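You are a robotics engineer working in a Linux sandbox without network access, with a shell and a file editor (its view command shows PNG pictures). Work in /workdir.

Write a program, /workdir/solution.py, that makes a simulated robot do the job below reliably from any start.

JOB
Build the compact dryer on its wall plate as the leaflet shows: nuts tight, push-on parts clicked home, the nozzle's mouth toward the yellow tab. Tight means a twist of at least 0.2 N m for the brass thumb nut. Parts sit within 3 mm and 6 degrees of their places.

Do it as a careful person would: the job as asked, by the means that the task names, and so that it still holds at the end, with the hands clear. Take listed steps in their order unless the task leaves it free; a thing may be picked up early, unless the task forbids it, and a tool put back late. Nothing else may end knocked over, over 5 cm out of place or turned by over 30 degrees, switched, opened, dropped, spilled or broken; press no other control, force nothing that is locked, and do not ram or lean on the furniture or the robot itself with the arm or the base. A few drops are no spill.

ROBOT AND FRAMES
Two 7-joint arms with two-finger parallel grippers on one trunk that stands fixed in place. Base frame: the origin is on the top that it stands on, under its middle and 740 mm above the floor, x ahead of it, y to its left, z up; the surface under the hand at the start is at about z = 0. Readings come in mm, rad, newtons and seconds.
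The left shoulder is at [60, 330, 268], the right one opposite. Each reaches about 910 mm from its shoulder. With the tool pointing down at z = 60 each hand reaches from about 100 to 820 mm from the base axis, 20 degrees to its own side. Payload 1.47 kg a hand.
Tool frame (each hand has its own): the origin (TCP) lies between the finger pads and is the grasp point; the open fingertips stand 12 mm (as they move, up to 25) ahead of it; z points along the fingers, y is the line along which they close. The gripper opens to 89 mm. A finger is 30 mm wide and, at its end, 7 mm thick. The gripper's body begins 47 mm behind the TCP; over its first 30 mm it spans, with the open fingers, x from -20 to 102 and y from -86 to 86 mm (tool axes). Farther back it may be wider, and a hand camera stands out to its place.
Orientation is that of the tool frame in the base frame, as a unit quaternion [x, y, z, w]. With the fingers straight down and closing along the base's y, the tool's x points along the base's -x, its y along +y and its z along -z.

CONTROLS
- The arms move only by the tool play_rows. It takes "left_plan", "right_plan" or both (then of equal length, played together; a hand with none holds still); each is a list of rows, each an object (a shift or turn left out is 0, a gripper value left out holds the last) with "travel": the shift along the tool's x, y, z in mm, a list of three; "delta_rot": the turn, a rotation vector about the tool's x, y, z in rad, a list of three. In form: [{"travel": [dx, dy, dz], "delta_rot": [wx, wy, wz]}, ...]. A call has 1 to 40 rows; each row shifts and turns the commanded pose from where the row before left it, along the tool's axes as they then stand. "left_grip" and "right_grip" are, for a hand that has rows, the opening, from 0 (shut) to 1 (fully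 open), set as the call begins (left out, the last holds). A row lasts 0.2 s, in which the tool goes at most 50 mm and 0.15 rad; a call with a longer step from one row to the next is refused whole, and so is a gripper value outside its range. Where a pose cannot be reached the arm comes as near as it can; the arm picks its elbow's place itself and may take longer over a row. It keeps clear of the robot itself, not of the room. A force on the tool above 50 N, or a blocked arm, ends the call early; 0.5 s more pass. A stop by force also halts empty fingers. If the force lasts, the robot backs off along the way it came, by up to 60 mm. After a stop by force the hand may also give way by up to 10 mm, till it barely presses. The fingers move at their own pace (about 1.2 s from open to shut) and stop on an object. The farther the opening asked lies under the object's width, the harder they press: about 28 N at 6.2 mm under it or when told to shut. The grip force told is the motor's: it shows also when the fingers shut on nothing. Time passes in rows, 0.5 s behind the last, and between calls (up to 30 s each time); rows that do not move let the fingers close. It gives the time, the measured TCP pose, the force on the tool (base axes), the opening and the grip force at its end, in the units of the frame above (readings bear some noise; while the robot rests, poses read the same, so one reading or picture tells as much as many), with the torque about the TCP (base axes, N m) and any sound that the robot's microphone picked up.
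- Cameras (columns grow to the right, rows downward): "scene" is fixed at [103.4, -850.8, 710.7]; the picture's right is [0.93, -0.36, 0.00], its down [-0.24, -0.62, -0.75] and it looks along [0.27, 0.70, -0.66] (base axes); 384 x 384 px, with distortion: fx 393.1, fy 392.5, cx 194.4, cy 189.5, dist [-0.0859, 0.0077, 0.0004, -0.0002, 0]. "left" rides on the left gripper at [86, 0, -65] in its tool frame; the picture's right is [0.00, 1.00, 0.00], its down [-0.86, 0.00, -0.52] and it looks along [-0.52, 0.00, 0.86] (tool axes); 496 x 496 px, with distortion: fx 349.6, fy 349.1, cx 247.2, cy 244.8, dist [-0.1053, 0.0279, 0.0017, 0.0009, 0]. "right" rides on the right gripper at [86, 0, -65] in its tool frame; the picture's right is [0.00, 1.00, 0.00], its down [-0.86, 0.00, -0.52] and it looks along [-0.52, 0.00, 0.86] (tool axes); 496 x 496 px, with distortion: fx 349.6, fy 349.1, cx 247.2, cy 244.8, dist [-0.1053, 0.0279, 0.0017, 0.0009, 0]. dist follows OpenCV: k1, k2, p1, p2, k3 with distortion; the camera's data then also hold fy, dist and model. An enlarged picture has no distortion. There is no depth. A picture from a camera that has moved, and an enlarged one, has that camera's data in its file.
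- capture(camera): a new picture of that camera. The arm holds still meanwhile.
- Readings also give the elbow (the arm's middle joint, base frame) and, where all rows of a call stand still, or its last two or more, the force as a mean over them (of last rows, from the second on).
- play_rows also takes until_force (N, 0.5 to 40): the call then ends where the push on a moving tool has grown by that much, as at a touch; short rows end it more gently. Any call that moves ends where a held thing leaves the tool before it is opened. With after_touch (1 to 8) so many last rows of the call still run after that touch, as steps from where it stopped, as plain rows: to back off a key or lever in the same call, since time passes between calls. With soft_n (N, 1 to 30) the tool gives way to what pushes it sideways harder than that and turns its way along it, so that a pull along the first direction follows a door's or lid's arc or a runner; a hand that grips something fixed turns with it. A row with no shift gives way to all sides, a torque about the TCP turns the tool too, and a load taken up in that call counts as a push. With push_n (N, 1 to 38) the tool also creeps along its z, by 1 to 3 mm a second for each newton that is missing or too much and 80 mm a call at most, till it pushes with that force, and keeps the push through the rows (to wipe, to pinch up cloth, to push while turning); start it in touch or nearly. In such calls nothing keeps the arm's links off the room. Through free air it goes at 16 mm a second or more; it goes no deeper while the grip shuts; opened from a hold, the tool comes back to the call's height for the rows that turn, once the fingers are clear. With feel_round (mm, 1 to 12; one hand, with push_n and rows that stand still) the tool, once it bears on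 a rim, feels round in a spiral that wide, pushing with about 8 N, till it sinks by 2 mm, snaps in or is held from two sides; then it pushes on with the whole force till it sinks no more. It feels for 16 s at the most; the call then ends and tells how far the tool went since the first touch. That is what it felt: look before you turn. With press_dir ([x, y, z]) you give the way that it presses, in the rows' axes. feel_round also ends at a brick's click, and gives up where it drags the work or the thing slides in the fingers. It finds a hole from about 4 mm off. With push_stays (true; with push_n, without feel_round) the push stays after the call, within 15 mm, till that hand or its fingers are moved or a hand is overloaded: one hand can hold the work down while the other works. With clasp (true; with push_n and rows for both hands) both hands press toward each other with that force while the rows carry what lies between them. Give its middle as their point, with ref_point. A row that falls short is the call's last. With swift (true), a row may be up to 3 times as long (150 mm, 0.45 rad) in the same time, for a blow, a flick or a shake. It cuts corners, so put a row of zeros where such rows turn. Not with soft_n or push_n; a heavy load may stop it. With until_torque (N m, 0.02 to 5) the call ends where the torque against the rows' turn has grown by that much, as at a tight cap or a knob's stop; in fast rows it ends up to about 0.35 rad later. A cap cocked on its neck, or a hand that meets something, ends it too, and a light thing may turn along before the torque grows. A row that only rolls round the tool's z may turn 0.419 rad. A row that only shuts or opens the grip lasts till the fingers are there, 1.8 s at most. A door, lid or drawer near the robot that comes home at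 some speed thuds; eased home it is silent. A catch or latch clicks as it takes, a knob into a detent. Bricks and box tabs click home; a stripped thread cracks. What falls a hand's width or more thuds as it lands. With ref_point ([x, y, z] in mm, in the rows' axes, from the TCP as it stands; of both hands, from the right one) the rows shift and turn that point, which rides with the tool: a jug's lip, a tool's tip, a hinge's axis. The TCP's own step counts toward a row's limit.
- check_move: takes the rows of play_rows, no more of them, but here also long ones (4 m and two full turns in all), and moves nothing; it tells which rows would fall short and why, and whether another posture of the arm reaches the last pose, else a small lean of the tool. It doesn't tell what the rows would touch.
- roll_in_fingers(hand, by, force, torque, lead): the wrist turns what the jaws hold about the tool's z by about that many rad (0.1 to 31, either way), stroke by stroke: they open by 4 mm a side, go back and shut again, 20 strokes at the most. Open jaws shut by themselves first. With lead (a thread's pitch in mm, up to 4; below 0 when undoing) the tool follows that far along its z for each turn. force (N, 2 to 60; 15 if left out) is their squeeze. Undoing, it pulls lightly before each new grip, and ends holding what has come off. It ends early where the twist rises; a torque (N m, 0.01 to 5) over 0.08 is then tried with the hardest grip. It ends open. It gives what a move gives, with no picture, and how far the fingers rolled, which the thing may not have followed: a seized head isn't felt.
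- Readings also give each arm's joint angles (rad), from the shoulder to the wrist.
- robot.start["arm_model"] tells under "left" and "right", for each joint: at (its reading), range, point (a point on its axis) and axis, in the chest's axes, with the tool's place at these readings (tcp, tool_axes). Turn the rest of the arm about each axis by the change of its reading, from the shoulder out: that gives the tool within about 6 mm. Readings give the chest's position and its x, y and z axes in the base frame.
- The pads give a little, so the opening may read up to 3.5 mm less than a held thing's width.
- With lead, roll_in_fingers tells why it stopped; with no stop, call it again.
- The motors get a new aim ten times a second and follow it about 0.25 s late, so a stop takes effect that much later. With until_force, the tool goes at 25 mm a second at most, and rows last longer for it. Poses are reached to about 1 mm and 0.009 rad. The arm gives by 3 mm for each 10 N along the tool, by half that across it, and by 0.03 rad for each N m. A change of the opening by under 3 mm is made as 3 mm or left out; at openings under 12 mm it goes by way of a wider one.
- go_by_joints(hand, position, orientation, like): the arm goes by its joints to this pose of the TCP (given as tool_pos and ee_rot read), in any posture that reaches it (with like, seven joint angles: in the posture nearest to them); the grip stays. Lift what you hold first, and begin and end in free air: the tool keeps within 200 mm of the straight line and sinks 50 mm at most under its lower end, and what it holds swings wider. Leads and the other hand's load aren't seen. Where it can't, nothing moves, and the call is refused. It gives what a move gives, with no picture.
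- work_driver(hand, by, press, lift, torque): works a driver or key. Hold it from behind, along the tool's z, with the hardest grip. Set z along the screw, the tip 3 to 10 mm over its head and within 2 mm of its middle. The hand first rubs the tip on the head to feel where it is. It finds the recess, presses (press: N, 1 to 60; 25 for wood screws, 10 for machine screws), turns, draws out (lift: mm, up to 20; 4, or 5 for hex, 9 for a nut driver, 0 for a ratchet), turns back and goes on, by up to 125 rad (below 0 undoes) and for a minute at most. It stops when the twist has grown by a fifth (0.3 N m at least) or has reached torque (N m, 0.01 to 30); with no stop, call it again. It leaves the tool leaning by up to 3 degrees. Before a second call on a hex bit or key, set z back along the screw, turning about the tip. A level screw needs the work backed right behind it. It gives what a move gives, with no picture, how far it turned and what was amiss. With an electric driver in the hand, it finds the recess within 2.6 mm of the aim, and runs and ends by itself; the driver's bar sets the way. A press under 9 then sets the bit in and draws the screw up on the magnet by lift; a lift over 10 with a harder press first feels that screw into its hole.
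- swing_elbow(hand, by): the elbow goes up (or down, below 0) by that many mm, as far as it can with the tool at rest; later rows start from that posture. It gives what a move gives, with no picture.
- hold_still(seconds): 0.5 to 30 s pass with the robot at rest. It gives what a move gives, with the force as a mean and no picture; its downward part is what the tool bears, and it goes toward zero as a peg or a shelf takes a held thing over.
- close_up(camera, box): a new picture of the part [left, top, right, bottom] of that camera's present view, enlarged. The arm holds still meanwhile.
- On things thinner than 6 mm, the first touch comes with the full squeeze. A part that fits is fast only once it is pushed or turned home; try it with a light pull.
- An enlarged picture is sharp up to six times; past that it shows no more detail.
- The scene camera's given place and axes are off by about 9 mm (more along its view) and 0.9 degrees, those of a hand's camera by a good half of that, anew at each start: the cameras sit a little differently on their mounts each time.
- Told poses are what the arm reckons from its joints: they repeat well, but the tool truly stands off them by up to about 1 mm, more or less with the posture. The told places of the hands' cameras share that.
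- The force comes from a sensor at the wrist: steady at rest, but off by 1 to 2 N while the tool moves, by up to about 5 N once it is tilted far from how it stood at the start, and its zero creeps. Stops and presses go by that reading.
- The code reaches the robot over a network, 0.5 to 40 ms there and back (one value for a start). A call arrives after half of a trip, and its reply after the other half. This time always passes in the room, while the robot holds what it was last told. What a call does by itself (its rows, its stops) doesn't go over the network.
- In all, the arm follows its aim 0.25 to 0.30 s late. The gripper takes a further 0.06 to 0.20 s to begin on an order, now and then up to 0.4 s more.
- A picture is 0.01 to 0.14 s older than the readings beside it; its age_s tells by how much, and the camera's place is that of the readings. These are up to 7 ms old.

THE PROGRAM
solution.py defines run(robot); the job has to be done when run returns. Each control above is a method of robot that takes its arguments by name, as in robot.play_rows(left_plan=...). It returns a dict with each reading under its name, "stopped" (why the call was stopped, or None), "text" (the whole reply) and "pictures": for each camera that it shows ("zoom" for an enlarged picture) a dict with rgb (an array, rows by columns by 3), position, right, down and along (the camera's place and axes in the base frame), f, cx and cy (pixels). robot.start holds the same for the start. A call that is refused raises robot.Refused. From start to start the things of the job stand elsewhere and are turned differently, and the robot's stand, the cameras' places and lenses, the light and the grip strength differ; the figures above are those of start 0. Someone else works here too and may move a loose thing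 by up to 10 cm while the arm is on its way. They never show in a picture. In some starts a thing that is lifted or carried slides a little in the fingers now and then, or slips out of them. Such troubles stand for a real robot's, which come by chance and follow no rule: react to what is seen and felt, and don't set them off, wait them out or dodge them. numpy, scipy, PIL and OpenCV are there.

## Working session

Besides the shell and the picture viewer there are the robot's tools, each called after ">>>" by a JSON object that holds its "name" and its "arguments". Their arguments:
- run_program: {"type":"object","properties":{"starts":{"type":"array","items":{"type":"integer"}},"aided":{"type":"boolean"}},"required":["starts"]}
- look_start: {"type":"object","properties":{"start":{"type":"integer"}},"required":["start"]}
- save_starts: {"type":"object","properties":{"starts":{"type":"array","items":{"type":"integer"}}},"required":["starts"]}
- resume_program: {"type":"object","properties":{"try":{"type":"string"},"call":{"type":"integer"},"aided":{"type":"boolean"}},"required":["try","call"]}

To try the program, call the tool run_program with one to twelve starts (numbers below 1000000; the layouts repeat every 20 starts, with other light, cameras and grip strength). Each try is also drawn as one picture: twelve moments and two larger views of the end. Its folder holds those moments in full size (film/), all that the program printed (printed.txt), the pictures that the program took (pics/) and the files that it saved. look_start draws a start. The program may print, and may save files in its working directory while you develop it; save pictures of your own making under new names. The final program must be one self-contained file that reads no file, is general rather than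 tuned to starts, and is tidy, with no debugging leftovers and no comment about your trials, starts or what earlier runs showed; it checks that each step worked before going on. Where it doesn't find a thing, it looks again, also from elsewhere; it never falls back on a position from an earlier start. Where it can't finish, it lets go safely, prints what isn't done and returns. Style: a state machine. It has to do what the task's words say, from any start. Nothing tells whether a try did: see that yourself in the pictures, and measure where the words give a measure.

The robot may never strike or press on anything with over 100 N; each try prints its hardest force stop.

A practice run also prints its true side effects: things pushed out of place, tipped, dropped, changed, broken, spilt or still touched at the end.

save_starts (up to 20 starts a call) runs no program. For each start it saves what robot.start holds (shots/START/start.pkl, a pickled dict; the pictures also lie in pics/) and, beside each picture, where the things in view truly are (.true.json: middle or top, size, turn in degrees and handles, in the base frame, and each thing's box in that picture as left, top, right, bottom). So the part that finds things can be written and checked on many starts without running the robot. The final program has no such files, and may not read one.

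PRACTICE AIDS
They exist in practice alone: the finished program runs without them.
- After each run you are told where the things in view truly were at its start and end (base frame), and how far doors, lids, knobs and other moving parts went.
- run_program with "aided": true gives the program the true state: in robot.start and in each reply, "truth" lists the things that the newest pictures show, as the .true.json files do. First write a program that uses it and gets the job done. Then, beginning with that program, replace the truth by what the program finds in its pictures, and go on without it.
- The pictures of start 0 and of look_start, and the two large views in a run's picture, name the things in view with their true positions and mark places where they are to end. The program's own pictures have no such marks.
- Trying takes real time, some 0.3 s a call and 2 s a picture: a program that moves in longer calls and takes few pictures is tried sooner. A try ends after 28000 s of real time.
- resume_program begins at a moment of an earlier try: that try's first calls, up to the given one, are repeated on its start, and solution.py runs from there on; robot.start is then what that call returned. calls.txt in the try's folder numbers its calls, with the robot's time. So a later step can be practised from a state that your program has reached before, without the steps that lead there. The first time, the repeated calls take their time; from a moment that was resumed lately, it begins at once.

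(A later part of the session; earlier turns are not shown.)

```bash
cd /workdir && cat src/e_arm.py src/f_parts.py
```

```text
# ---------------------------------------------------------------------------
# The arms, and the room that they move in
# ---------------------------------------------------------------------------

DOWN = frame(axes=np.diag([-1.0, 1.0, -1.0]))
CAMERA = frame((86.4, 0, -64.3), np.array([[0, 1, 0], [-0.856, 0, -0.517], [-0.517, 0, 0.856]]).T)
CAMERA_LEAN = 31.1
FULL_OPENING = 89.0
BALL = np.vstack([[(0, 0, -1)], circle(0.71, -0.71, count=8), circle(1, 0, count=10)])


class Setback(Exception):
    """A step did not go as planned."""


@functools.lru_cache(maxsize=None)
def gripper(width):
    """The gripper's shape and its skin at an opening of so many whole mm."""
    shape = gripper_shape(width)
    return shape, skin(shape, 7.0)


class Room:
    """How high things stand over each spot of the table, for keeping clear of them."""

    CORNER, SIZE = np.array([-150, -950]), (1000, 1900)

    def __init__(self, things):
        self.blocks = sorted((place(pose, solid.corners) for shape, pose in things for solid in shape.solids),
                             key=lambda corners: corners[:, 2].max())
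        self.maps = {}

    def heights(self, margin):
        if margin not in self.maps:
            heights = np.full(self.SIZE, 1.0, np.float32)
            for corners in self.blocks:
                outline = cv2.convexHull((corners[:, :2] - self.CORNER)[:, ::-1].round().astype(np.int32))
                top = float(corners[:, 2].max() + min(margin, 0.6 * margin + 1))
                cv2.fillConvexPoly(heights, outline, top)
                cv2.polylines(heights, [outline], True, top, max(1, 2 * margin))
            self.maps[margin] = heights
        return self.maps[margin]

    def clear(self, points, margin):
        cells = (points[:, :2] - self.CORNER).round().astype(int).clip(0, np.array(self.SIZE) - 1)
        return bool(np.all(points[:, 2] >= self.heights(margin)[cells[:, 0], cells[:, 1]]))

    def clearance(self, points):
        """The widest of a few margins that all the points keep, or 0."""
        widest = 0
        for margin in (2, 4, 7, 12, 20):
            if not self.clear(points, margin):
                break
            widest = margin
        return widest


class Chain:
    """An arm's joints: where they put the tool, and which angles reach a pose."""

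    def __init__(self, model, chest):
        self.zero, self.limits = np.array(model["at"]), np.array(model["range"])
        self.points, self.axes = np.array(model["point"]) + chest, unit(np.array(model["axis"]))
        self.tool = frame(np.array(model["tcp"]) + chest, Rotation.from_matrix(np.array(model["tool_axes"]).T).as_matrix())
        self.base = self.points[0, :2]
        self.sense = np.sign(self.axes[0, 2])
        self.aside = self.compose([50 * np.sign(self.base[1]), 430, 430, 0, 0, 0])

    def forward(self, joints):
        """The tool's pose, and each joint's place and axis."""
        motion, points, axes = np.eye(4), [], []
        for point, axis, angle in zip(self.points, self.axes, joints - self.zero):
            points.append(place(motion, point))
            axes.append(motion[:3, :3] @ axis)
            rotation = spin(axis * angle)
            motion = motion @ frame(point - rotation @ point, rotation)
        return motion @ self.tool, np.array(points), np.array(axes)

    def inverse(self, pose, joints, rounds=12):
        """Joint angles near the given ones, the elbow drawn upward, that reach the pose; None if there are none."""
        joints = np.array(joints, float)
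        for _ in range(rounds):
            tool, points, axes = self.forward(joints)
            error = np.r_[(pose - tool)[:3, 3] / 300, cv2.Rodrigues(pose[:3, :3] @ tool[:3, :3].T)[0][:, 0]]
            if np.abs(error).max() < 0.003:
                inside = np.all((joints > self.limits[:, 0] + 0.06) & (joints < self.limits[:, 1] - 0.06))
                return joints if inside else None
            slopes = np.vstack([np.cross(axes, tool[:3, 3] - points).T / 300, axes.T])
            slopes[:, 2] = 0
            step = slopes.T @ np.linalg.solve(slopes @ slopes.T + 1e-4 * np.eye(6), error)
            step[2] = -0.5 * joints[2]
            joints += step * min(1, 0.5 / np.abs(step).max())
        return None

    def posture(self, pose):
        """The usual elbow-up joint angles for a pose, or None."""
        bearing, _, _, roll = self.describe(pose)[:4]
        guess = np.radians([self.sense * bearing, 0, 0, 110, 0, 60, -self.sense * roll])
        return self.inverse(pose, guess, 30)

    def describe(self, pose):
        """A pose as bearing, reach and height from the arm's base, the wrist's roll, and the tool's lean."""
        out = pose[:2, 3] - self.base
        bearing = heading(out)
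        axes = (turn(Z, -bearing) @ pose)[:3, :3]
        lean = unit(np.cross(-Z, axes[:, 2])) * np.arccos(np.clip(-axes[2, 2], -1, 1))
        return np.array([bearing, np.linalg.norm(out), pose[2, 3], heading(spin(-lean) @ axes[:, 0]), *lean[:2]])

    def compose(self, terms):
        bearing, reach, height, roll = terms[:4]
        axes = spin([*terms[4:], 0]) @ (turn(Z, roll + 180) @ DOWN)[:3, :3]
        return shift(*self.base) @ turn(Z, bearing) @ frame((reach, 0, height), axes)

    def links(self, joints):
        """Points on the underside of the forearm and the wrist."""
        points = self.forward(joints)[1]
        centres = np.linspace(points[3], points[4], 7)
        return (centres[:, None] + 62 * BALL).reshape(-1, 3)


def rows_through(start, poses):
    rows = []
    for pose in poses:
        step = invert(start) @ pose
        rows.append({"travel": step[:3, 3].tolist(), "delta_rot": rotvec_of(step).tolist()})
        start = pose
    return rows


def straight(start, goal, stride=30.0):
    distance, angle = gap(start, goal)
    count = int(max(distance / stride, angle / 7)) + 1
    return [between(start, goal, (index + 1) / count) for index in range(count)]


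class Arm:
    """One arm with its gripper and camera."""

    def __init__(self, robot, side):
        self.robot, self.side = robot, side
        self.chain = Chain(robot.start["arm_model"][side], np.array(robot.start["chest position"]))
        self.mount, self.wood, self.parked = np.eye(4), None, False
        self.lens = View(robot.start["pictures"][side])
        self.heard_snap = False
        self.read(robot.start)

    def read(self, reply):
        side = self.side
        self.pose = frame(reply[f"{side}_tool_pos"], Rotation.from_quat(reply[f"{side}_ee_rot"]).as_matrix())
        self.joints = np.array(reply[f"{side}_joint angles"])
        self.force = np.array(reply[f"{side}_wrist_force"])
        self.width, self.elbow = reply[f"{side}_gripper_width"], np.array(reply[f"{side}_elbow"])
        self.stopped, self.text = reply["stopped"] or "", reply["text"]
        self.heard_snap |= "snap" in str(reply.get("heard"))
        self.aim = self.pose

    def call(self, control, **arguments):
        try:
            self.read(getattr(self.robot, control)(**arguments))
        except self.robot.Refused as refusal:
            raise Setback(f"{control} was refused: {refusal}") from refusal

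    def play(self, rows, width=None, **options):
        if width is not None:
            options[f"{self.side}_grip"] = float(np.clip(width / FULL_OPENING, 0, 1))
        for first in range(0, len(rows), 40):
            self.call("play_rows", **{f"{self.side}_plan": rows[first:first + 40]}, **options)
            if self.stopped:
                break

    def follow(self, poses, **options):
        """Go through the poses in free air; anything that stops the arm is a setback.

        Rows count from the commanded pose, which isn't told: aim is a running estimate of it.
        """
        goal = poses[-1]
        for _ in range(2):
            self.play(rows_through(self.aim, poses), **options)
            miss = gap(self.pose, goal)[0]
            if self.stopped or miss > 20:
                break
            if miss < 2:
                log("  miss", (self.pose - goal)[:3, 3], np.degrees(rotvec_of(self.pose @ invert(goal))))  #DEV
                self.aim = between(goal, self.pose, 0.25)
                return
            poses = straight(self.pose, goal)
        if self.stopped or miss > 5:
            raise Setback(f"the {self.side} arm did not get there: {self.stopped or 'it fell short'}")

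    def move(self, goal, stride=30.0, **options):
        self.follow(straight(self.aim, goal, stride), **options)

    def feel(self, way, force, stride=4.0):
        """Shift by way (base axes) until something pushes back with that force; tells whether it did."""
        start, way = self.aim, np.asarray(way, float)
        self.play(rows_through(start, straight(start, shift(*way) @ start, stride)), until_force=force)
        share = (self.pose - start)[:3, 3] @ way / (way @ way) if self.stopped else 1
        self.aim = shift(*share * way) @ start
        return bool(self.stopped)

    def wiggle(self, radius, push):
        """Go once round a small level circle while pushing along the tool, and end where the work lets it rest."""
        middle = self.aim
        ring = [shift(*point) @ middle for point in circle(radius, 0, count=6 + int(5 * radius))]
        self.play(rows_through(middle, [middle, *ring, ring[0], middle, middle]), push_n=push)
        self.aim = shift(z=(self.pose - middle)[2, 3]) @ middle

    def grip(self, width):
        aim = self.aim
        self.play([{}, {}], width)
        self.aim = aim

    def can_follow(self, legs):
        """The robot's own word on whether it gets through these lists of poses and keeps clear of itself."""
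        poses = [pose for leg in legs for pose in leg[::-1][::(len(leg) - 1) // 17 + 1][::-1]]
        try:
            return "short" not in self.robot.check_move(**{f"{self.side}_plan": rows_through(self.pose, poses)})["text"]
        except self.robot.Refused:
            return False

    def arc(self, start, goal):
        """Poses from start to goal round the arm's base, the wrist rolling the way that its joint allows."""
        first, last = self.chain.describe(start), self.chain.describe(goal)
        distance = abs(np.radians(last[0] - first[0])) * max(first[1], last[1]) + np.linalg.norm((last - first)[1:3])
        angle = abs(last[0] - first[0] + last[3] - first[3]) + np.degrees(np.linalg.norm((last - first)[4:]))
        count = int(max(distance / 35, angle / 7)) + 1
        while True:
            poses = [self.chain.compose(terms) for terms in np.linspace(first, last, count + 1)]
            if all(gap(a, b)[1] < 8 for a, b in zip(poses, poses[1:])):
                return poses[1:]
            count += 1 + count // 5

    def hull(self, width=None, load=()):
        """Points all over the gripper at this opening, and over its load, in the tool's frame."""
        return np.vstack([gripper(int(round(self.width if width is None else width)))[1], np.reshape(load, (-1, 3))])

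    def route(self, start, goal, room, hull):
        """The lowest way to the goal on which the hull keeps clear of the room: up, across and down. Else None."""
        ends = [min(12, room.clearance(place(pose, hull))) for pose in (start, goal)]
        if not ends[1]:
            return None
        for level in (62, 35, 95, 130, 170, 220, 280, 350):
            above = [shift(z=max(0, level - place(pose, hull)[:, 2].min())) @ pose for pose in (start, goal)]
            legs = [(straight(start, above[0]), ends[0]),
                    (self.arc(*above), 12 if gap(*above)[0] > 40 else min(12, max(2, min(ends)))),
                    (straight(above[1], goal), ends[1])]
            if all(not margin or room.clear(place(between(a, b, share), hull), margin)
                   for poses, margin in legs for a, b in zip(poses[:1] + poses, poses) for share in (0.5, 1)):
                poses = [pose for leg, _ in legs for pose in leg]
                if self.reaches(poses, room):
                    return [b for a, b in zip([start] + poses, poses) if max(gap(a, b)) > 0.05] or [goal]
        return None

    def reaches(self, poses, room):
        joints = self.chain.posture(poses[0])
        for pose in poses:
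            joints = None if joints is None else self.chain.inverse(pose, joints)
            if joints is None or not room.clear(self.chain.links(joints), 12):
                return False
        return True

    def raise_elbow(self):
        """Swing the elbow back up if it has drifted to the side."""
        joints = self.chain.posture(self.pose)
        if joints is not None:
            sag = self.chain.forward(joints)[1][3, 2] - self.elbow[2]
            if sag > 60:
                self.call("swing_elbow", hand=self.side, by=float(sag))

    def travel(self, poses, then=()):
        """Follow a route if the arm can, and if it can go on through the legs then; tells whether it went."""
        if poses is None or not self.can_follow([poses, *then]):
            return False
        self.parked = False
        self.follow(poses)
        self.raise_elbow()
        return True

    def unwind(self, pose):
        """Go to a pose high in free air by the joints, into the usual posture."""
        self.call("go_by_joints", hand=self.side, position=pose[:3, 3].tolist(),
                  orientation=Rotation.from_matrix(pose[:3, :3]).as_quat().tolist(),
                  like=self.chain.posture(pose).tolist())

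    def look(self, points=None, blockers=()):
        """A picture, enlarged to hold the given points if there are any."""
        if points is None:
            picture = self.robot.capture(camera=self.side)["pictures"][self.side]
        else:
            self.lens.pose = self.pose @ CAMERA @ self.mount
            pixels = self.lens.project(points)
            pixels = self.lens.centre + 0.97 * (pixels - self.lens.centre)
            side = float(np.clip(np.ptp(pixels, axis=0).max(), 84, self.lens.size.min() - 1))
            corner = ((pixels.min(0) + pixels.max(0) - side) / 2).clip(0, self.lens.size - 1 - side)
            box = [int(value) for value in (*corner, *(corner + side))]
            picture = self.robot.close_up(camera=self.side, box=box)["pictures"]["zoom"]
        return View(picture, self.mount, [(gripper(int(round(self.width)))[0], self.pose), *blockers])


def viewpoint(target, distance, slant, facing):
    """The tool's pose from which its camera looks at the target, slant off the vertical, toward that heading."""
    axes = turn(Z, facing) @ turn(Y, CAMERA_LEAN - slant) @ DOWN
    return shift(*(np.asarray(target) - (axes @ CAMERA @ shift(z=distance))[:3, 3])) @ axes


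# ---------------------------------------------------------------------------
# The parts in the leaflet's order, and the ways of holding them
# ---------------------------------------------------------------------------

ROUND = 15
ANY_WAY = range(0, 360, 15)
FINGER_HALF_WIDTH = 15.0


class Thing:
    """Something on the table, with its pose as last seen (None while that is unknown)."""

    def __init__(self, name, shape):
        self.name, self.shape = name, shape
        self.pose, self.last_seen = None, None
        corners = shape.corners()
        self.centre = (corners.min(0) + corners.max(0)) / 2

    def middle(self):
        return place(self.pose, self.centre)


class Assembly(Thing):
    """The wall plate with all that is fitted on it."""

    def take_in(self, part):
        if part.hides_plate:
            board, self.shape = self.shape.solids[:2], Shape()
            self.shape.solids = board
        self.shape.include(part.shape, part.seat)


class Part(Thing):
    """A part of the dryer.

    looks:  its colours (the first one tells it apart), and the width of the widest disc that fits in its outline
    period: the turn about its own axis after which it looks the same
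    holds:  the ways in which the fingers may close on it, with its width there and the height of the fingertips
    seat:   what it goes on, its place on that, and how far above that place it first meets anything
    click:  for a push-on part, the height of the face that takes the push
    thread: for a nut, how far it has to run down its stud
    """

    def __init__(self, name, shape, looks, period, holds, seat, click=None, thread=0.0, at=(0, 0), tumbles=True):
        super().__init__(name, shape)
        (self.colours, self.girth), self.period = looks, period
        self.holds, self.at = holds, at
        base, spot, self.entry = seat
        self.seat = shift(*spot) if base is None else base.seat @ shift(*spot)
        self.skin = skin(shape, 6.0)
        tilts = [(np.eye(4), period)]
        if tumbles:
            tilts += [(turn(X, 90), 360), (turn(Y, 90), 360)][:1 if period == ROUND else 2] + [(turn(X, 180), period)]
        self.rests = [(self.resting(tilt), 5 if turns == ROUND else turns) for tilt, turns in tilts]
        self.click, self.thread = click, thread
        self.hides_plate = self.girth > 150
        self.fitted, self.fast = False, False

    def resting(self, tilt):
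        corners = place(tilt, self.shape.corners())
        return shift(*-(corners.min(0) + corners.max(0))[:2] / 2, -corners[:, 2].min()) @ tilt

    def uprightness(self):
        """1 where it stands, 0 where it lies on its side, -1 where it is upside down."""
        return int(round(self.pose[2, 2]))

    def on_table(self, pose=None):
        return bool(place(self.pose if pose is None else pose, self.shape.corners())[:, 2].min() < 2.5)

    def nearest_alike(self, pose, other):
        """Of the poses in which the part looks as it does in the first, the one nearest to the other."""
        if self.period == ROUND:
            return pose @ turn(Z, heading((invert(pose) @ other)[:3, 0]))
        return min((pose @ turn(Z, yaw) for yaw in range(0, 360, self.period)), key=lambda alike: gap(alike, other)[1])

    def top_grips(self):
        """The tool's poses in the part's frame for putting it in its place, each with the width between the pads."""
        return [(shift(*self.at, height + fingertip(width)) @ turn(Z, way + side) @ DOWN, width)
                for ways, width, height in self.holds for way in ways for side in (0, 180)]

    def grip(self, across, lean, ups, aside=0.0):
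        """A grip across the part's middle, as deep as the table allows with each of ups (its axes) pointing up."""
        along = spin(across * np.radians(lean)) @ -ups[0]
        axes = np.array([np.cross(across, along), across, along]).T
        corners = self.shape.corners()
        tip = self.centre + 10 * along + aside * axes[:, 0]
        for up in ups:
            lowest = tip @ up - FINGER_HALF_WIDTH * abs(axes[:, 0] @ up) - (corners @ up).min()
            tip = tip + max(0.0, 3.0 - lowest) * up
        width = np.ptp(corners @ across)
        return frame(tip, axes) @ shift(z=-fingertip(width)), width


def dryer_parts():
    """The parts in the order in which they are fitted."""
    along_x, along_y, every_way = (90,), (0,), range(0, 180, 15)
    fuse = Part("fuse carrier", fuse_shape(), (["red"], 26), 180,
                [(along_x, 26, 15), (along_y, 14, 15)], (None, (-50, 62, PLATE_TOP), 12), click=32)
    terminal = Part("terminal block", terminal_shape(), (["green"], 28), 180,
                    [(along_x, 16, 13), (along_y, 32, 13)], (None, (-60, -60, PLATE_TOP), 10), click=28)
    timer = Part("timer", timer_shape(), (["blue"], 36), 180,
                 [(along_x, 36, 22), (along_y, 28, 22)], (None, (48, -68, PLATE_TOP), 12), click=42)
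    motor = Part("motor", motor_shape(), (["pale", "dark", "brown"], 46), ROUND,
                 [(every_way, 46, 19.5)], (None, (36, 22, PLATE_TOP), 16))
    capacitor = Part("capacitor", capacitor_shape(), (["pale", "dark"], 27), ROUND,
                     [(every_way, 27, 30)], (None, (-12, -66, PLATE_TOP), 18))
    fan = Part("fan", fan_shape(), (["orange", "red", "brown"], 56), ROUND,
               [(every_way, 56, 4)], (motor, (0, 0, 38), 15), click=15.6)
    housing = Part("fan housing", housing_shape(), (["dark", "pale"], 68), 360,
                   [(every_way, 41, 48), ((45, 55, 65), 69, 22)], (None, (36, 22, POST_TOP - 42.4), 40), tumbles=False)
    nuts = [Part("thumb nut", nut_shape(), (["yellow"], 25), ROUND,
                 [(every_way, 24.8, 8)], (None, (*stud, POST_TOP + 3.5), 12), thread=6.2) for stud in STUDS]
    heater = Part("heater", heater_shape(), (["brown", "pale", "dark"], 40), ROUND,
                  [(every_way, 40, 55)], (None, (-48, 0, PLATE_TOP), 14), click=78)
    air_filter = Part("air filter", filter_shape(), (["yellow"], 53), ROUND,
                      [(every_way, 53, 4)], (housing, (0, 0, 46), 15), click=18)
    cover = Part("cover", cover_shape(), (["pale"], 175), 360, [((80, 90, 100), 46, 99)],
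                 (None, (0, 0, PLATE_TOP), 88), click=COVER_TOP, at=COLLAR, tumbles=False)
    button = Part("button cap", button_shape(), (["teal"], 28), ROUND,
                  [(every_way, 28, 10)], (cover, (*BEZEL, 98), 8), click=18.4)
    nozzle = Part("nozzle", nozzle_shape(), (["pale", "dark"], 46), 360, [(range(-30, 31, 10), 54, 12)],
                  (cover, (*COLLAR, COVER_TOP + 2.5), 14), click=42, tumbles=False)
    return [fuse, terminal, timer, motor, capacitor, fan, housing, *nuts, heater, air_filter, cover, button, nozzle]
```

```bash
cd /workdir && cat src/g_plan.py
```

```text
# ---------------------------------------------------------------------------
# Choosing the next move for a part
# ---------------------------------------------------------------------------

HOVER = 65.0
NEAR = 130.0
LEANS = (0, -20, 20, -35, 35, 55, 65)


class Transfer:
    """One arm takes a part with one grip, and puts it down at the goal: its seat, or a free spot of the table."""

    def __init__(self, arm, part, grip, width, opening, goal, final):
        self.arm, self.part, self.grip, self.width = arm, part, grip, width
        self.opening, self.goal, self.final = opening, goal, final
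        self.origin, self.tries = part.pose, 0

    def carrying(self, start, held, room):
        """The route on which the tool, from the start on, carries the part to just above the goal. Else None."""
        above = shift(z=self.part.entry + 10 if self.final else 15) @ self.goal @ invert(held)
        return self.arm.route(start, above, room, self.arm.hull(self.width, place(held, self.part.skin)))


class Planner:
    """Lists the transfers that bring a part nearer to its seat, best first."""

    def __init__(self, arms, part, seat, room, free_spots):
        self.arms, self.part, self.seat, self.room, self.free_spots = arms, part, seat, room, free_spots
        self.rated = {}

    def rate(self, arm, tool, opening):
        """How good a tool pose is for closing or opening the fingers at, or None if it won't do."""
        key = arm.side, round(opening), (tool.round(2) + 0.0).tobytes()
        if key not in self.rated:
            self.rated[key] = None
            _, reach, _, roll = arm.chain.describe(tool)[:4]
            if abs(roll) < 160 and reach < 800:
                way = [tool @ shift(z=-back) for back in (0, 15, 35, HOVER)]
                clearance = self.room.clearance(np.vstack([place(pose, arm.hull(opening)) for pose in way]))
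                if clearance and arm.reaches(way[::3], self.room):
                    wrist = place(tool, (0, 0, -220))[:2]
                    from_other_arm = np.linalg.norm(wrist - arm.chain.base * (1, -1))
                    strains = roll / 90, max(abs(reach - 420) - 130, 0) / 50, max(240 - from_other_arm, 0) / 20
                    self.rated[key] = min(clearance, 12) - np.square(strains).sum()
        return self.rated[key]

    def picks(self, arm, pose, grips):
        """Those of the grips that the arm can take with the part at this pose: (rating, grip, width, opening)."""
        found = []
        for grip, width in grips:
            for spare in (26, 12):
                opening = min(width + spare, FULL_OPENING)
                rating = self.rate(arm, pose @ grip, opening)
                if rating is not None:
                    found.append((rating + spare / 10, grip, width, opening))
                    break
        return sorted(found, key=lambda pick: -pick[0])

    def to_seat(self, pose):
        part, found = self.part, []
        seats = [self.seat @ turn(Z, yaw) for yaw in range(0, 360, part.period)]
        for arm in self.arms:
            for rating, grip, width, opening in self.picks(arm, pose, part.top_grips()):
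                ratings = [self.rate(arm, seat @ grip, width + 8) for seat in seats]
                ends = [(end, seat) for end, seat in zip(ratings, seats) if end is not None]
                if ends:
                    end, seat = max(ends, key=lambda entry: entry[0])
                    found.append((rating + end, Transfer(arm, part, grip, width, opening, seat, True)))
        return [transfer for _, transfer in sorted(found, key=lambda entry: -entry[0])]

    def grips(self, pose, tilt):
        """Grips on the part at this pose whose fingers close level, and that suit it again once it is tipped by tilt."""
        part, up = self.part, pose[2, :3]
        lying = abs(up[2]) < 0.5
        for way in range(0, 360, 90 if lying or part.period != ROUND else 30):
            across = spin(up * np.radians(way)) @ (Z if lying else X)
            for lean, tip in itertools.product(LEANS, {tilt, -tilt}):
                new_up = spin(across * np.radians(tip)) @ up
                if (not tilt or new_up[2] > up[2] + 0.5) and -36 < lean - tip < 66:
                    for aside in (0,) if tilt or lean else (0, -9, 9):
                        grip, width = part.grip(across, lean, [up, new_up], aside)
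                        if width < FULL_OPENING - 10:
                            yield grip, width, new_up, 4 * np.cos(np.radians(lean)) ** 2 - abs(aside) / 3

    def to_table(self, pose, tilt, spots):
        """Transfers to one of the spots that leave the part as it rests (tilt 0), or tip it nearer to upright (90)."""
        part = self.part
        if len(part.rests) > 1:
            grips = list(self.grips(pose, tilt))
        else:
            grips = [(shift(z=abs(lean) / 4) @ grip @ turn(Y, lean), width, Z, -abs(lean) / 5)
                     for grip, width in part.top_grips() for lean in (0, -15, 15, -30, 30) if abs(lean) < 20 or width > 50]
        picks = [(rating + merit, arm, grip, width, opening, up) for arm in self.arms for *one, up, merit in grips
                 for rating, grip, width, opening in self.picks(arm, pose, [one])]
        for _, arm, grip, width, opening, up in sorted(picks, key=lambda pick: -pick[0]):
            rest = part.resting(frame(axes=Rotation.align_vectors([Z], [up])[0].as_matrix()))
            goals = []
            for spot in spots:
                roll = arm.chain.describe(shift(*spot) @ rest @ grip)[3]
                goals += [shift(*spot) @ turn(Z, yaw - roll) @ rest for yaw in (0, 40, -40, 90, -90)]
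            for goal in goals:
                if self.room.clear(place(goal, part.skin) + 2 * Z, 20) and (self.rate(arm, goal @ grip, width + 16) or 0) > 4:
                    yield Transfer(arm, part, grip, width, opening, goal, False)

    def leads_on(self, goal):
        if goal[2, 2] > 0.5:
            return bool(self.to_seat(goal))
        return next(self.to_table(goal, 90, [goal[:3, 3] * (1, 1, 0), *self.free_spots[:3]]), None) is not None

    def transfers(self):
        pose = self.part.pose
        if self.part.uprightness() > 0:
            yield from self.to_seat(pose)
        near = sorted(self.free_spots, key=lambda spot: np.linalg.norm(spot - pose[:3, 3]))
        for tilt in (0,) if self.part.uprightness() > 0 else (90, 0):
            spots = [self.part.middle() * (1, 1, 0), *near] if tilt else near
            taken = set()
            for transfer in self.to_table(pose, tilt, spots):
                key = transfer.arm.side, transfer.grip.tobytes()
                if key not in taken and self.leads_on(transfer.goal):
                    taken.add(key)
                    yield transfer

    def clearings(self, place_to_free):
        """Transfers that only take the part away from a place."""
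        spots = [spot for spot in self.free_spots if np.linalg.norm(spot - place_to_free) > NEAR + 30]
        return self.to_table(self.part.pose, 0, spots)
```

```bash
cd /workdir && cat src/h_job.py
```

```text
# ---------------------------------------------------------------------------
# What is known of the table, and how the hands look at it
# ---------------------------------------------------------------------------

SURVEY_HEIGHT = 520
SURVEY_SPOTS = [(340, 165), (340, -165), (340, 495), (340, -495), (200, 0), (500, 330), (500, -330), (480, 0),
                (220, 560), (220, -560), (480, 600), (480, -600), (230, 200), (230, -200)]
# How far a fit may shift along, and turn about, each axis (mm and rad).
IN_HAND = np.array([3, 0.3, 0.15, 0.002, 0.01, 0.03])
SLIPPED = np.array([4, 0.3, 4, 0.01, 0.2, 0.1])
NEARBY = np.array([2, 2, 1, 0.001, 0.001, 0.02])
SEATED = np.array([0.7, 0.7, 2, 0.01, 0.01, 0.03])


class Workplace:
    """The two arms, of which one works while the other waits aside, and the things on the table."""

    def __init__(self, robot):
        self.arms = [Arm(robot, side) for side in ("left", "right")]
        self.body = Thing("robot", robot_shape([arm.chain.base for arm in self.arms]))
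        self.body.pose = np.eye(4)
        self.plate, self.leaflet = Assembly("wall plate", plate_shape()), Thing("leaflet", leaflet_shape())
        self.parts = dryer_parts()
        self.bare = set()
        self.plate_seen_by = None

    def things(self, *ignored):
        return [(thing.shape, thing.pose) for thing in (self.body, self.plate, self.leaflet, *self.parts)
                if thing.pose is not None and thing not in ignored]

    def room(self, *ignored):
        return Room(self.things(*ignored))

    def missing(self):
        return [part for part in self.parts if part.pose is None and not part.fitted]

    def free_spots(self, part):
        """Bare spots of the table within easy reach, those with the most room for the part first."""
        room, middle, rated = self.room(part), self.plate.pose[:3, 3], []
        distances = cv2.distanceTransform(np.uint8(room.heights(2) < 2), cv2.DIST_L2, 3)
        for cell in self.bare:
            spot = np.array([*cell, 0.0])
            if 170 < spot[0] < 480 and np.linalg.norm(spot - middle) < 400:
                space = distances[tuple((spot[:2] - Room.CORNER).astype(int))]
                rated.append((min(space, 130) - 0.1 * np.linalg.norm(spot - middle), space, spot))
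        spots = []
        for _, space, spot in sorted(rated, key=lambda entry: -entry[0]):
            if space > 50 and len(spots) < 10 and all(np.linalg.norm(spot - other) > 60 for other in spots):
                spots.append(spot)
        return spots

    def travel(self, arm, goal, room, then=()):
        """Bring an empty hand to the goal, the other one out of its way first. Tells whether that could be done."""
        poses = arm.route(arm.aim, goal, room, arm.hull())
        if poses is None:
            return False
        if arm is not self.arm and not self.arm.parked:
            self.park()
        self.arm = arm
        return arm.travel(poses, then)

    def park(self):
        arm = self.arm
        if not self.travel(arm, arm.chain.aside, self.room()):
            arm.move(shift(z=max(0, 300 - arm.pose[2, 3])) @ arm.pose)
            arm.unwind(arm.chain.aside)
        elif abs(arm.joints[2]) > 1:
            arm.unwind(arm.chain.aside)
        arm.parked = True

    def visit(self, target, distance, slant, rolls=(0, 60, -60, 120, -120)):
        """Bring a hand's camera to look at the target. Tells whether that could be done."""
        target, room = np.asarray(target, float), self.room()
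        effort = {arm: np.linalg.norm(target[:2] - arm.chain.base) - 120 * (arm is self.arm) for arm in self.arms}
        for arm, roll in itertools.product(sorted(self.arms, key=effort.get), rolls):
            facing = heading(target[:2] - arm.chain.base) + 180 + roll
            if self.travel(arm, viewpoint(target, distance, slant, facing), room):
                return True
        return False

    def overview(self):
        """A wide picture from the working hand, and its colours."""
        view = self.arm.look()
        if self.arm.wood is None:
            self.arm.wood = wood_colour(view)
        return view, colour_map(view, self.arm.wood)

    def close_look(self, thing, pose, margin=10):
        corners = place(pose, thing.shape.corners())
        around = brick(*zip(corners.min(0) - margin, corners.max(0) + margin))
        return self.arm.look(around, self.things(thing))

    def note_bare_table(self, view, labels):
        cells = np.array([(x, y, 0) for x in range(100, 600, 20) for y in range(-800, 801, 20)])
        pixels = view.project(cells)
        cells, pixels = cells[view.contains(pixels)], pixels[view.contains(pixels)].astype(int)
        space = cv2.distanceTransform(np.uint8(labels == 0), cv2.DIST_L2, 3)[pixels[:, 1], pixels[:, 0]]
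        self.bare.update((x, y) for x, y, _ in cells[space * view.eye[2] / view.focal > 35])

    def forget_moved_parts(self, view, labels):
        """Give up the places of the parts that should be in the picture, but where it shows bare table."""
        for part in self.parts:
            if part.pose is not None and view.contains(view.project(part.middle()), 20):
                outline = silhouette(view, [(part.shape, part.pose)])
                if np.mean(labels[outline] == 0) > 0.8:
                    log("moved?", part.name)  #DEV
                    part.last_seen, part.pose = part.middle(), None

    def shows(self, part, view, pose, agreed):
        """Whether the picture bears out that the part is at this pose, its edges agreeing that well."""
        tinted = colour_agreement(view, colour_map(view, self.arm.wood), part.shape, pose, part.colours)
        log("shows", part.name, agreed, tinted, place(pose, part.centre), pose[2, 2])  #DEV
        show("rec", view, [(part.shape, pose)])  #DEV
        return agreed > 0.72 or agreed > 0.35 and tinted > 0.45 and agreed + tinted > 1.15

    def look_for_parts(self, view, labels):
        """Try the missing parts on each patch of the picture that no known thing accounts for."""
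        for spot in spots(view, labels, self.things()):
            middle = view.on_level(spot.pixel, 0.4 * min(spot.girth, 140)) * (1, 1, 0)
            likely = [part for part in self.missing() if 0.6 < spot.girth / part.girth < 1.65
                      and spot.share(part.colours) > 0.6 and spot.share(part.colours[:1]) > 0.15]
            if likely and spot.stands_alone and np.linalg.norm(middle - self.plate.pose[:3, 3]) < 700:
                size = max(np.ptp(part.shape.corners(), axis=0).max() for part in likely) * 0.7 + 10
                close = self.arm.look(middle + brick((-size, size), (-size, size), (0, 40)), self.things())
                fits = [(*locate(part.shape, [close], part.rests, middle), part) for part in likely]
                for pose, agreed, part in sorted(fits, key=lambda entry: -entry[1]):
                    if self.shows(part, close, pose, agreed):
                        part.pose = pose
                        break

    def sight_plate(self, views, in_front=()):
        """Find the plate again, with all that is fitted on it, in these pictures (the widest one first)."""
        plate = self.plate
        for view in views:
            view.blockers[1:] = [*in_front, *self.things(plate, self.body, self.leaflet)]
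        pose, agreed = track(plate.shape, views, plate.pose, 4, NEARBY)
        if agreed < 0.5:
            guesses = [plate.pose @ turn(Z, yaw) for yaw in range(-10, 11)]
            ranked = sorted(scan(plate.shape, views[0], guesses, 1.2, 25), key=lambda entry: -entry[0])
            fits = [track(plate.shape, views, guess, 4, 2 * NEARBY) for _, guess in ranked[:3]]
            pose, agreed = max([(pose, agreed), *fits], key=lambda entry: entry[1])
        if agreed < 0.7:
            pose, agreed = settle(plate.shape, views, (pose, agreed), NEARBY)
        log("base", agreed, (pose - plate.pose)[:3, 3], heading(pose[:3, 0]), pose[:3, 3])  #DEV
        for view in views: show("base", view, [(plate.shape, pose)])  #DEV
        self.plate_seen_by = self.arm if agreed > 0.42 else None
        if self.plate_seen_by is None:
            raise Setback("the plate is not where it was")
        plate.pose = pose


# ---------------------------------------------------------------------------
# The job, as a state machine: each state is a method that returns the next state
# ---------------------------------------------------------------------------

PATIENCE = 24
# Roll from the arm's own heading, slant and distance.
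CALIBRATION_VIEWS = [(0, 10, 400), (-60, 34, 290), (-130, 18, 270), (60, 36, 340), (130, 22, 280), (90, 20, 260),
                     (-90, 20, 300), (30, 30, 280)]
NUT_TORQUE, NUT_PITCH = 0.3, 1.0


class Job(Workplace):
    def __init__(self, robot):
        super().__init__(robot)
        self.part, self.transfer, self.held = None, None, None
        self.failed_picks, self.uncalibrated = [], list(self.arms)
        self.patience, self.trouble = PATIENCE, None

    def run(self):
        """Each pick and each setback costs patience, and each fitted part restores it."""
        state = self.start
        while state:
            log("STATE", state.__name__, self.part and self.part.name)  #DEV
            try:
                state = state()
            except Setback as setback:
                log("SETBACK", setback)  #DEV
                self.patience, self.trouble = self.patience - 2, setback
                state = self.recover if self.patience > -8 else self.report

    # -- getting to know the table

    def start(self):
        for arm in self.arms:
            arm.move(shift(z=max(0, 380 - arm.pose[2, 3])) @ arm.pose)
        for arm in reversed(self.arms):
            arm.unwind(arm.chain.aside)
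            arm.parked = True
        return self.find_plate

    def find_plate(self):
        plate = self.plate
        for spot in ([] if plate.pose is None else [plate.pose[:2, 3]]) + SURVEY_SPOTS:
            if self.visit((*spot, 0), SURVEY_HEIGHT, 0):
                view, labels = self.overview()
                for patch in spots(view, labels, self.things(plate)):
                    if 120 < patch.girth < 260:
                        pose, agreed = locate(plate.shape, [view], [(np.eye(4), 360)], view.on_level(patch.pixel, 0))
                        log("plate", agreed, pose[:3, 3])  #DEV
                        if agreed > 0.48 and view.contains(view.project(pose[:3, 3]), 60):
                            plate.pose, self.plate_seen_by = pose, self.arm
                            return self.find_leaflet if self.leaflet.pose is None else self.calibrate_cameras
        raise Setback("the plate was not found")

    def find_leaflet(self):
        """The leaflet stands behind the plate; it is the one thing tall enough to be in a hand's way."""
        leaflet = self.leaflet
        leaflet.pose = behind = self.plate.pose @ shift(x=180)
        for aside in (0, 120, -120):
            if self.visit(place(behind, (-130, aside, 0)), SURVEY_HEIGHT, 0):
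                view = self.arm.look()
                guesses = [behind @ turn(Z, yaw) for yaw in range(-12, 13)]
                pose = max(scan(leaflet.shape, view, guesses, 3.0, 110), key=lambda entry: entry[0])[1]
                pose = fit(leaflet.shape, [view], pose, reaches=(8, 5, 3))[0]
                agreed = Match(view, leaflet.shape, pose, 5).weights.mean()
                log("leaflet", agreed, place(pose, leaflet.centre), heading(pose[:3, 0]))  #DEV
                show("leaf", view, [(leaflet.shape, pose)])  #DEV
                if agreed > 0.6:
                    leaflet.pose = pose
                    break
        return self.calibrate_cameras

    def calibrate_cameras(self):
        """Find how each hand's camera sits on its mount, from a few views of the plate."""
        middle = place(self.plate.pose, (0, 0, 20))
        around = place(self.plate.pose, brick((-108, 108), (-108, 108), (0, 30)))
        for arm in sorted(self.uncalibrated, key=lambda arm: arm is not self.arm):
            views, room = [], self.room()
            for roll, slant, distance in CALIBRATION_VIEWS:
                facing = heading(middle[:2] - arm.chain.base) + 180 + roll
                if len(views) < 5 and self.travel(arm, viewpoint(middle, distance, slant, facing), room):
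                    views.append(arm.look(around))
            if len(views) < 3:
                raise Setback(f"the {arm.side} hand can't see the plate from enough sides")
            pose, mount = calibrate(self.plate.shape, views, self.plate.pose)
            log("calibrated", arm.side, [round(agreement(self.plate.shape, [view], pose), 2) for view in views], pose[:3, 3], heading(pose[:3, 0]), mount[:3, 3], np.degrees(rotvec_of(mount)))  #DEV
            if min(agreement(self.plate.shape, [view], pose) for view in views) < 0.4:
                self.plate_seen_by = None
                raise Setback("the views of the plate don't agree")
            self.plate.pose, arm.mount = pose, mount
            self.uncalibrated.remove(arm)
        return self.survey

    def survey(self):
        """Look over the table till every part is found: first where a lost one was last seen, then everywhere."""
        if self.plate_seen_by is None:
            return self.find_plate
        if self.uncalibrated:
            return self.calibrate_cameras
        last_seen = [part.last_seen[:2] for part in self.missing() if part.last_seen is not None]
        nearest_first = sorted(SURVEY_SPOTS[:4], key=lambda spot: -spot[1] * self.arm.chain.base[1])
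        slant, roll = (0, 0) if self.patience > PATIENCE - 8 else (15, 60 - 40 * (self.patience % 4))
        for spot in last_seen + nearest_first + SURVEY_SPOTS[4:]:
            if self.missing() and self.visit((*spot, 0), SURVEY_HEIGHT, slant, (roll, 0, 60, -60, 120, -120)):
                view, labels = self.overview()
                self.note_bare_table(view, labels)
                self.forget_moved_parts(view, labels)
                self.look_for_parts(view, labels)
        if self.patience == PATIENCE: log("missing", [part.name for part in self.missing()]); checkpoint(self)  #DEV
        return self.choose

    # -- taking a part

    def choose(self):
        """Bring a hand over the next part of the leaflet, or over a part that is in the way of that one."""
        self.transfer, self.patience = None, self.patience - 1
        due, *later = [part for part in self.parts if not part.fitted] or [None]
        if due is None or self.patience < 0:
            return self.finish
        self.part = due
        if due.pose is None:
            raise Setback(f"the {due.name} was not found")
        near = sorted((np.linalg.norm(place(part.pose, part.skin) - due.middle(), axis=1).min(), index)
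                      for index, part in enumerate(later) if part.pose is not None)
        for part in [due] + [later[index] for distance, index in near if distance < NEAR]:
            planner = Planner(self.arms, part, self.plate.pose @ due.seat, self.room(part), self.free_spots(part))
            for transfer in itertools.islice(planner.transfers() if part is due else planner.clearings(due.middle()), 60):
                if self.approach(transfer, planner.room):
                    self.part, self.transfer = part, transfer
                    log("transfer", part.name, transfer.arm.side, transfer.final, transfer.width, transfer.opening, "pick", transfer.arm.chain.describe(part.pose @ transfer.grip), "put", transfer.arm.chain.describe(transfer.goal @ transfer.grip), transfer.goal[:3, 3])  #DEV
                    return self.inspect
        if not self.failed_picks:
            raise Setback(f"no hand reaches the {due.name}")
        self.failed_picks.clear()
        return self.choose

    def approach(self, transfer, room):
        """Bring the hand over the part, if the whole transfer can be done. Tells whether it can."""
        arm, part = transfer.arm, transfer.part
        pick, put = part.pose @ transfer.grip, transfer.goal @ transfer.grip
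        if any(arm is other and gap(pick, pose)[0] < 10 and gap(pick, pose)[1] < 25 for other, pose in self.failed_picks):
            return False
        onward = transfer.carrying(pick, invert(transfer.grip), room)
        if onward is None:
            return False
        if transfer.final and part.hides_plate and self.plate_seen_by is not arm:
            if not self.travel(arm, shift(z=HOVER) @ put, self.room()):
                return False
            self.sight_plate([arm.look()])
        return self.travel(arm, pick @ shift(z=-HOVER), self.room(), then=[[pick], onward, [put]])

    def inspect(self):
        """See that the part is still there and lies as was thought, and just where."""
        part, before = self.part, self.part.pose
        view = self.close_look(part, before, 15)
        pose, agreed = track(part.shape, [view], before, 5, ON_TABLE if part.on_table() else ANYHOW)
        if part.on_table():
            fresh, fresh_agreed = locate(part.shape, [view], part.rests, part.middle() * (1, 1, 0))
            log("inspect evidence", evidence(part.shape, [view], pose), evidence(part.shape, [view], fresh), gap(pose, fresh))  #DEV
            if evidence(part.shape, [view], fresh) > evidence(part.shape, [view], pose) + 3:
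                pose, agreed = fresh, fresh_agreed
        if not self.shows(part, view, pose, agreed):
            part.last_seen, part.pose = part.middle(), None
            raise Setback(f"the {part.name} is not where it was")
        part.pose = part.nearest_alike(pose, before)
        distance, angle = gap(part.pose, before)
        log("inspect", distance, angle)  #DEV
        return self.grasp if distance < 8 and angle < 8 else self.choose

    def grasp(self):
        arm, part, transfer = self.arm, self.part, self.transfer
        tool = part.pose @ transfer.grip
        self.failed_picks.append((arm, tool))
        arm.move(tool @ shift(z=-40), width=transfer.opening)
        met = arm.feel(tool[:3, 3] - arm.aim[:3, 3], 6)
        view = self.close_look(part, part.pose)
        pose, agreed = max(fit(part.shape, [view], part.pose, NEARBY, (3, 2, 1.2, 0.8)),
                           track(part.shape, [view], part.pose, 3, NEARBY), key=lambda entry: entry[1])
        if met or not self.shows(part, view, pose, agreed):
            self.lose_sight()
            raise Setback("the fingers met something on their way down" if met else f"the {part.name} has moved")
        log("grasp off", (invert(arm.pose) @ pose - invert(transfer.grip))[:3, 3])  #DEV
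        transfer.origin, pose = part.pose, part.nearest_alike(pose, part.pose)
        arm.grip(max(transfer.width - 12, 0))
        if not self.holding():
            self.lose_sight()
            raise Setback(f"the fingers did not close on the {part.name}")
        self.held = invert(arm.pose) @ pose
        self.held[1, 3] = invert(transfer.grip)[1, 3]
        on_plate, part.pose = not part.on_table(), None
        return self.try_pull if on_plate else self.carry

    def holding(self):
        return -5 < self.arm.width - self.transfer.width < 2.5

    def lose_sight(self):
        if self.part.on_table():
            self.part.last_seen, self.part.pose = self.part.middle(), None

    def try_pull(self):
        """Lift a part off the plate gently; if it is fast there already, it stays."""
        low = self.arm.aim
        if self.arm.feel(6 * Z, 5, stride=1) and self.holding():
            self.arm.move(low)
            self.part.fast = True
            return self.tighten if self.part.thread else self.release
        return self.carry

    # -- carrying it

    def carry(self):
        if not self.arm.travel(self.transfer.carrying(self.arm.aim, self.held, self.room())):
            raise Setback(f"there is no way to carry the {self.part.name}")
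        return self.align if self.transfer.final else self.set_down

    def measure_hold(self):
        """See how the part sits in the fingers; returns the picture."""
        arm, part = self.arm, self.part
        start, axes = arm.pose @ self.held, arm.pose[:3, :3]
        view = self.close_look(part, start, 10)
        del view.blockers[1:]
        firm, agreed = fit(part.shape, [view], start, IN_HAND, (3, 2, 1.2, 0.8, 0.6), axes)
        loose, better = fit(part.shape, [view], start, SLIPPED, (5, 3, 2, 1.2, 0.8, 0.6), axes)
        if max(agreed, better) < 0.7:
            pads = arm.pose @ shift(z=12)
            slides = [pads @ shift(x, 0, z) @ turn(Y, angle) @ invert(pads) @ start
                      for x in (-6, 0, 6) for z in (-4, 3, 10) for angle in (-20, -10, 0, 10, 20)]
            fits = [fit(part.shape, [view], slide, SLIPPED, (4, 2.5, 1.5, 0.8), axes) for slide in slides]
            loose, better = max([(loose, better), *fits], key=lambda entry: evidence(part.shape, [view], entry[0]))
        for tag, p, a in (("firm", firm, agreed), ("loose", loose, better)):  #DEV
            log("hold", tag, a, (invert(arm.pose) @ p)[:3, 3] - self.held[:3, 3], np.degrees(rotvec_of(invert(arm.pose) @ p @ invert(self.held))))  #DEV
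        distance, angle = gap(firm, loose)
        slipped = better > agreed + 0.08 and (distance > 2 or angle > 2)
        if slipped: log("SLIPPED")  #DEV
        show("hold", view, [(part.shape, loose if slipped else firm)])  #DEV
        if not self.holding():
            raise Setback(f"the {part.name} has slipped out of the fingers")
        self.held = invert(arm.pose) @ (loose if slipped else firm)
        return view

    def set_down(self):
        arm, part, transfer = self.arm, self.part, self.transfer
        self.measure_hold()
        arm.move(shift(z=6) @ transfer.goal @ invert(self.held))
        arm.feel(-14 * Z, 2.5, stride=1.5)
        arm.grip(transfer.width + 16)
        part.pose, self.held = transfer.goal, None
        arm.move(arm.pose @ shift(z=-HOVER))
        return self.survey

    # -- fitting it

    def sight_seat(self, views, in_front=()):
        """Find the plate again; the part's goal follows it."""
        seat = invert(self.plate.pose) @ self.transfer.goal
        self.sight_plate(views, in_front)
        self.transfer.goal = self.plate.pose @ seat

    def align(self):
        """See the held part and what it goes on in the same pictures, and bring it right over its seat."""
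        arm, part, transfer = self.arm, self.part, self.transfer
        for _ in range(3):
            view = self.measure_hold()
            if not part.hides_plate:
                self.sight_seat([arm.look(), view], [(part.shape, arm.pose @ self.held)])
            goal = shift(z=part.entry + 4) @ transfer.goal @ invert(self.held)
            distance, angle = np.linalg.norm((goal - arm.pose)[:2, 3]), gap(goal, arm.pose)[1]
            arm.move(goal)
            if distance < 2 and angle < 2:
                break
        if part.name in OFFSET: arm.move(shift(*OFFSET[part.name]) @ goal)  #DEV
        return self.insert

    def height_over_seat(self):
        return (self.arm.pose @ self.held - self.transfer.goal)[2, 3]

    def insert(self):
        """Lower the part till it touches; where it stops short, feel round in widening circles."""
        arm, part, transfer = self.arm, self.part, self.transfer
        above, arm.heard_snap = arm.aim, False
        for radius in (0, 0.8, 1.6, 2.4, 3.2):
            if radius:
                arm.wiggle(radius, 6)
            arm.feel(-(self.height_over_seat() + 3) * Z, 4, stride=2)
            log("touch", radius, self.height_over_seat(), arm.force, (arm.pose - above)[:2, 3])  #DEV
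            if not self.holding():
                raise Setback(f"the {part.name} has slipped out of the fingers")
            if self.height_over_seat() < part.thread + (3.6 if part.click else 2.8):
                return self.tighten if part.thread else self.push
        arm.move(shift(z=(above - arm.pose)[2, 3] + 4) @ arm.pose, stride=10)
        transfer.tries += 1
        if transfer.tries > 1 or part.hides_plate:
            self.plate_seen_by = None
            raise Setback(f"the {part.name} did not find its seat")
        return self.align

    def push(self):
        self.arm.feel(-(self.height_over_seat() + 9) * Z, 18 if self.part.click else 10, stride=1.5)
        self.part.fast = self.arm.heard_snap
        log("pushed", self.height_over_seat(), self.arm.force)  #DEV
        return self.release

    def tighten(self):
        """Take the nut afresh, with the wrist's axis on the stud's, and run it down till the twist is reached."""
        arm, part, transfer = self.arm, self.part, self.transfer
        upright = frame((arm.pose @ self.held)[:3, 3], transfer.goal[:3, :3])
        arm.grip(transfer.width + 10)
        part.pose, self.held = upright, None
        arm.move(upright @ transfer.grip)
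        for _ in range(5):
            arm.call("roll_in_fingers", hand=arm.side, by=31, force=15, torque=NUT_TORQUE, lead=NUT_PITCH)
            if arm.stopped:
                break
        part.fast = "torque asked" in arm.stopped
        return self.release

    def release(self):
        arm, part, transfer = self.arm, self.part, self.transfer
        arm.grip(transfer.width + 8)
        part.pose, self.held = transfer.goal, None
        arm.move(shift(z=45) @ arm.pose)
        return self.press if part.click and not part.fast else self.verify

    def press(self):
        """Push the part home with the shut fingers on its top."""
        arm, part, transfer = self.arm, self.part, self.transfer
        top = place(transfer.goal, (0, 0, part.click))
        above = frame(top + (fingertip(0) + 20) * Z, (transfer.goal @ transfer.grip)[:3, :3])
        arm.move(above)
        arm.grip(0)
        for force in (33, 40):
            arm.move(shift(z=-14) @ above)
            arm.feel(-24 * Z, force, stride=1.5)
            log("press", force, arm.pose[2, 3] - fingertip(0) - top[2])  #DEV
            if arm.heard_snap:
                break
        part.fast = arm.heard_snap
        arm.move(shift(z=10) @ above)
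        return self.verify

    def verify(self):
        """The part is fitted if it has clicked or taken the twist where it should, and is seen in its seat."""
        arm, part, transfer = self.arm, self.part, self.transfer
        arm.grip(FULL_OPENING)
        view = arm.look()
        if not part.hides_plate:
            self.sight_seat([view])
        view.blockers[1:] = self.things(part)
        pose, agreed = fit(part.shape, [view], transfer.goal, SEATED, (2.5, 1.6, 1.2, 0.8))
        loose, better = max((fit(part.shape, [view], shift(z=height) @ transfer.goal, ANYHOW, (5, 3, 2, 1.2, 0.8))
                             for height in (0, part.entry / 2, part.entry)), key=lambda entry: entry[1])
        log("verify", agreed, (pose - transfer.goal)[:3, 3], np.degrees(rotvec_of(pose @ invert(transfer.goal))), "loose", better, (loose - transfer.goal)[:3, 3], np.degrees(rotvec_of(loose @ invert(transfer.goal))), part.fast)  #DEV
        show("ver", view, [(part.shape, pose)])  #DEV
        if better > agreed + 0.15:
            pose, agreed = loose, better
        distance, angle = gap(part.nearest_alike(pose, transfer.goal), transfer.goal)
        seen_home = agreed > 0.35 and distance < 3 and angle < 5
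        if not (part.fast if part.click else seen_home and (part.fast or not part.thread)):
            part.last_seen, part.pose = part.middle(), pose if agreed > 0.35 else None
            raise Setback(f"the {part.name} is not home")
        part.pose, part.fitted = None, True
        self.plate.take_in(part)
        self.patience, self.failed_picks = PATIENCE, []
        checkpoint(self)  #DEV
        return self.choose

    # -- when something went wrong, and the end

    def recover(self):
        """Get clear of whatever is near the fingers; a part that is still held goes back on the table."""
        arm, part = self.arm, self.part
        if self.held is not None:
            arm.grip(max(self.transfer.width - 12, 0))
            if self.holding():
                return self.put_back
            part.last_seen, self.held = place(arm.pose @ self.held, part.centre), None
            self.failed_picks.pop()
        return self.back_off

    def put_back(self):
        arm, part, transfer = self.arm, self.part, self.transfer
        here, room = arm.pose @ self.held, self.room()
        if gap(here, transfer.origin)[0] > 5 and self.patience > -4:
            rest = part.resting(frame(axes=(transfer.goal if transfer.final else transfer.origin)[:3, :3]))
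            goals = [shift(*spot) @ rest for spot in self.free_spots(part)]
            transfer.final = False
            for transfer.goal in [transfer.origin] * part.on_table(transfer.origin) + goals:
                if arm.travel(transfer.carrying(arm.aim, self.held, room)):
                    return self.set_down
        arm.feel(-(place(here, part.skin)[:, 2].min() + 5) * Z, 2.5)
        part.last_seen, self.held = place(arm.pose @ self.held, part.centre), None
        return self.back_off

    def back_off(self):
        arm = self.arm
        if self.transfer is not None and arm.width < self.transfer.opening - 3:
            arm.grip(self.transfer.opening)
        if arm.pose[2, 3] < 250:
            arm.play(rows_through(arm.pose, straight(arm.pose, arm.pose @ shift(z=-HOVER))))
        return self.survey if self.patience > 0 else self.finish

    def finish(self):
        if not self.arm.parked:
            self.park()
        return self.report

    def report(self):
        undone = [part.name for part in self.parts if not part.fitted]
        print(f"Not fitted: {', '.join(undone)} ({self.trouble})." if undone else "The dryer is built.")


def run(robot):
    robot = Spy(robot)  #DEV
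    job = Job(robot)
    resume(job)  #DEV
    job.run()
```

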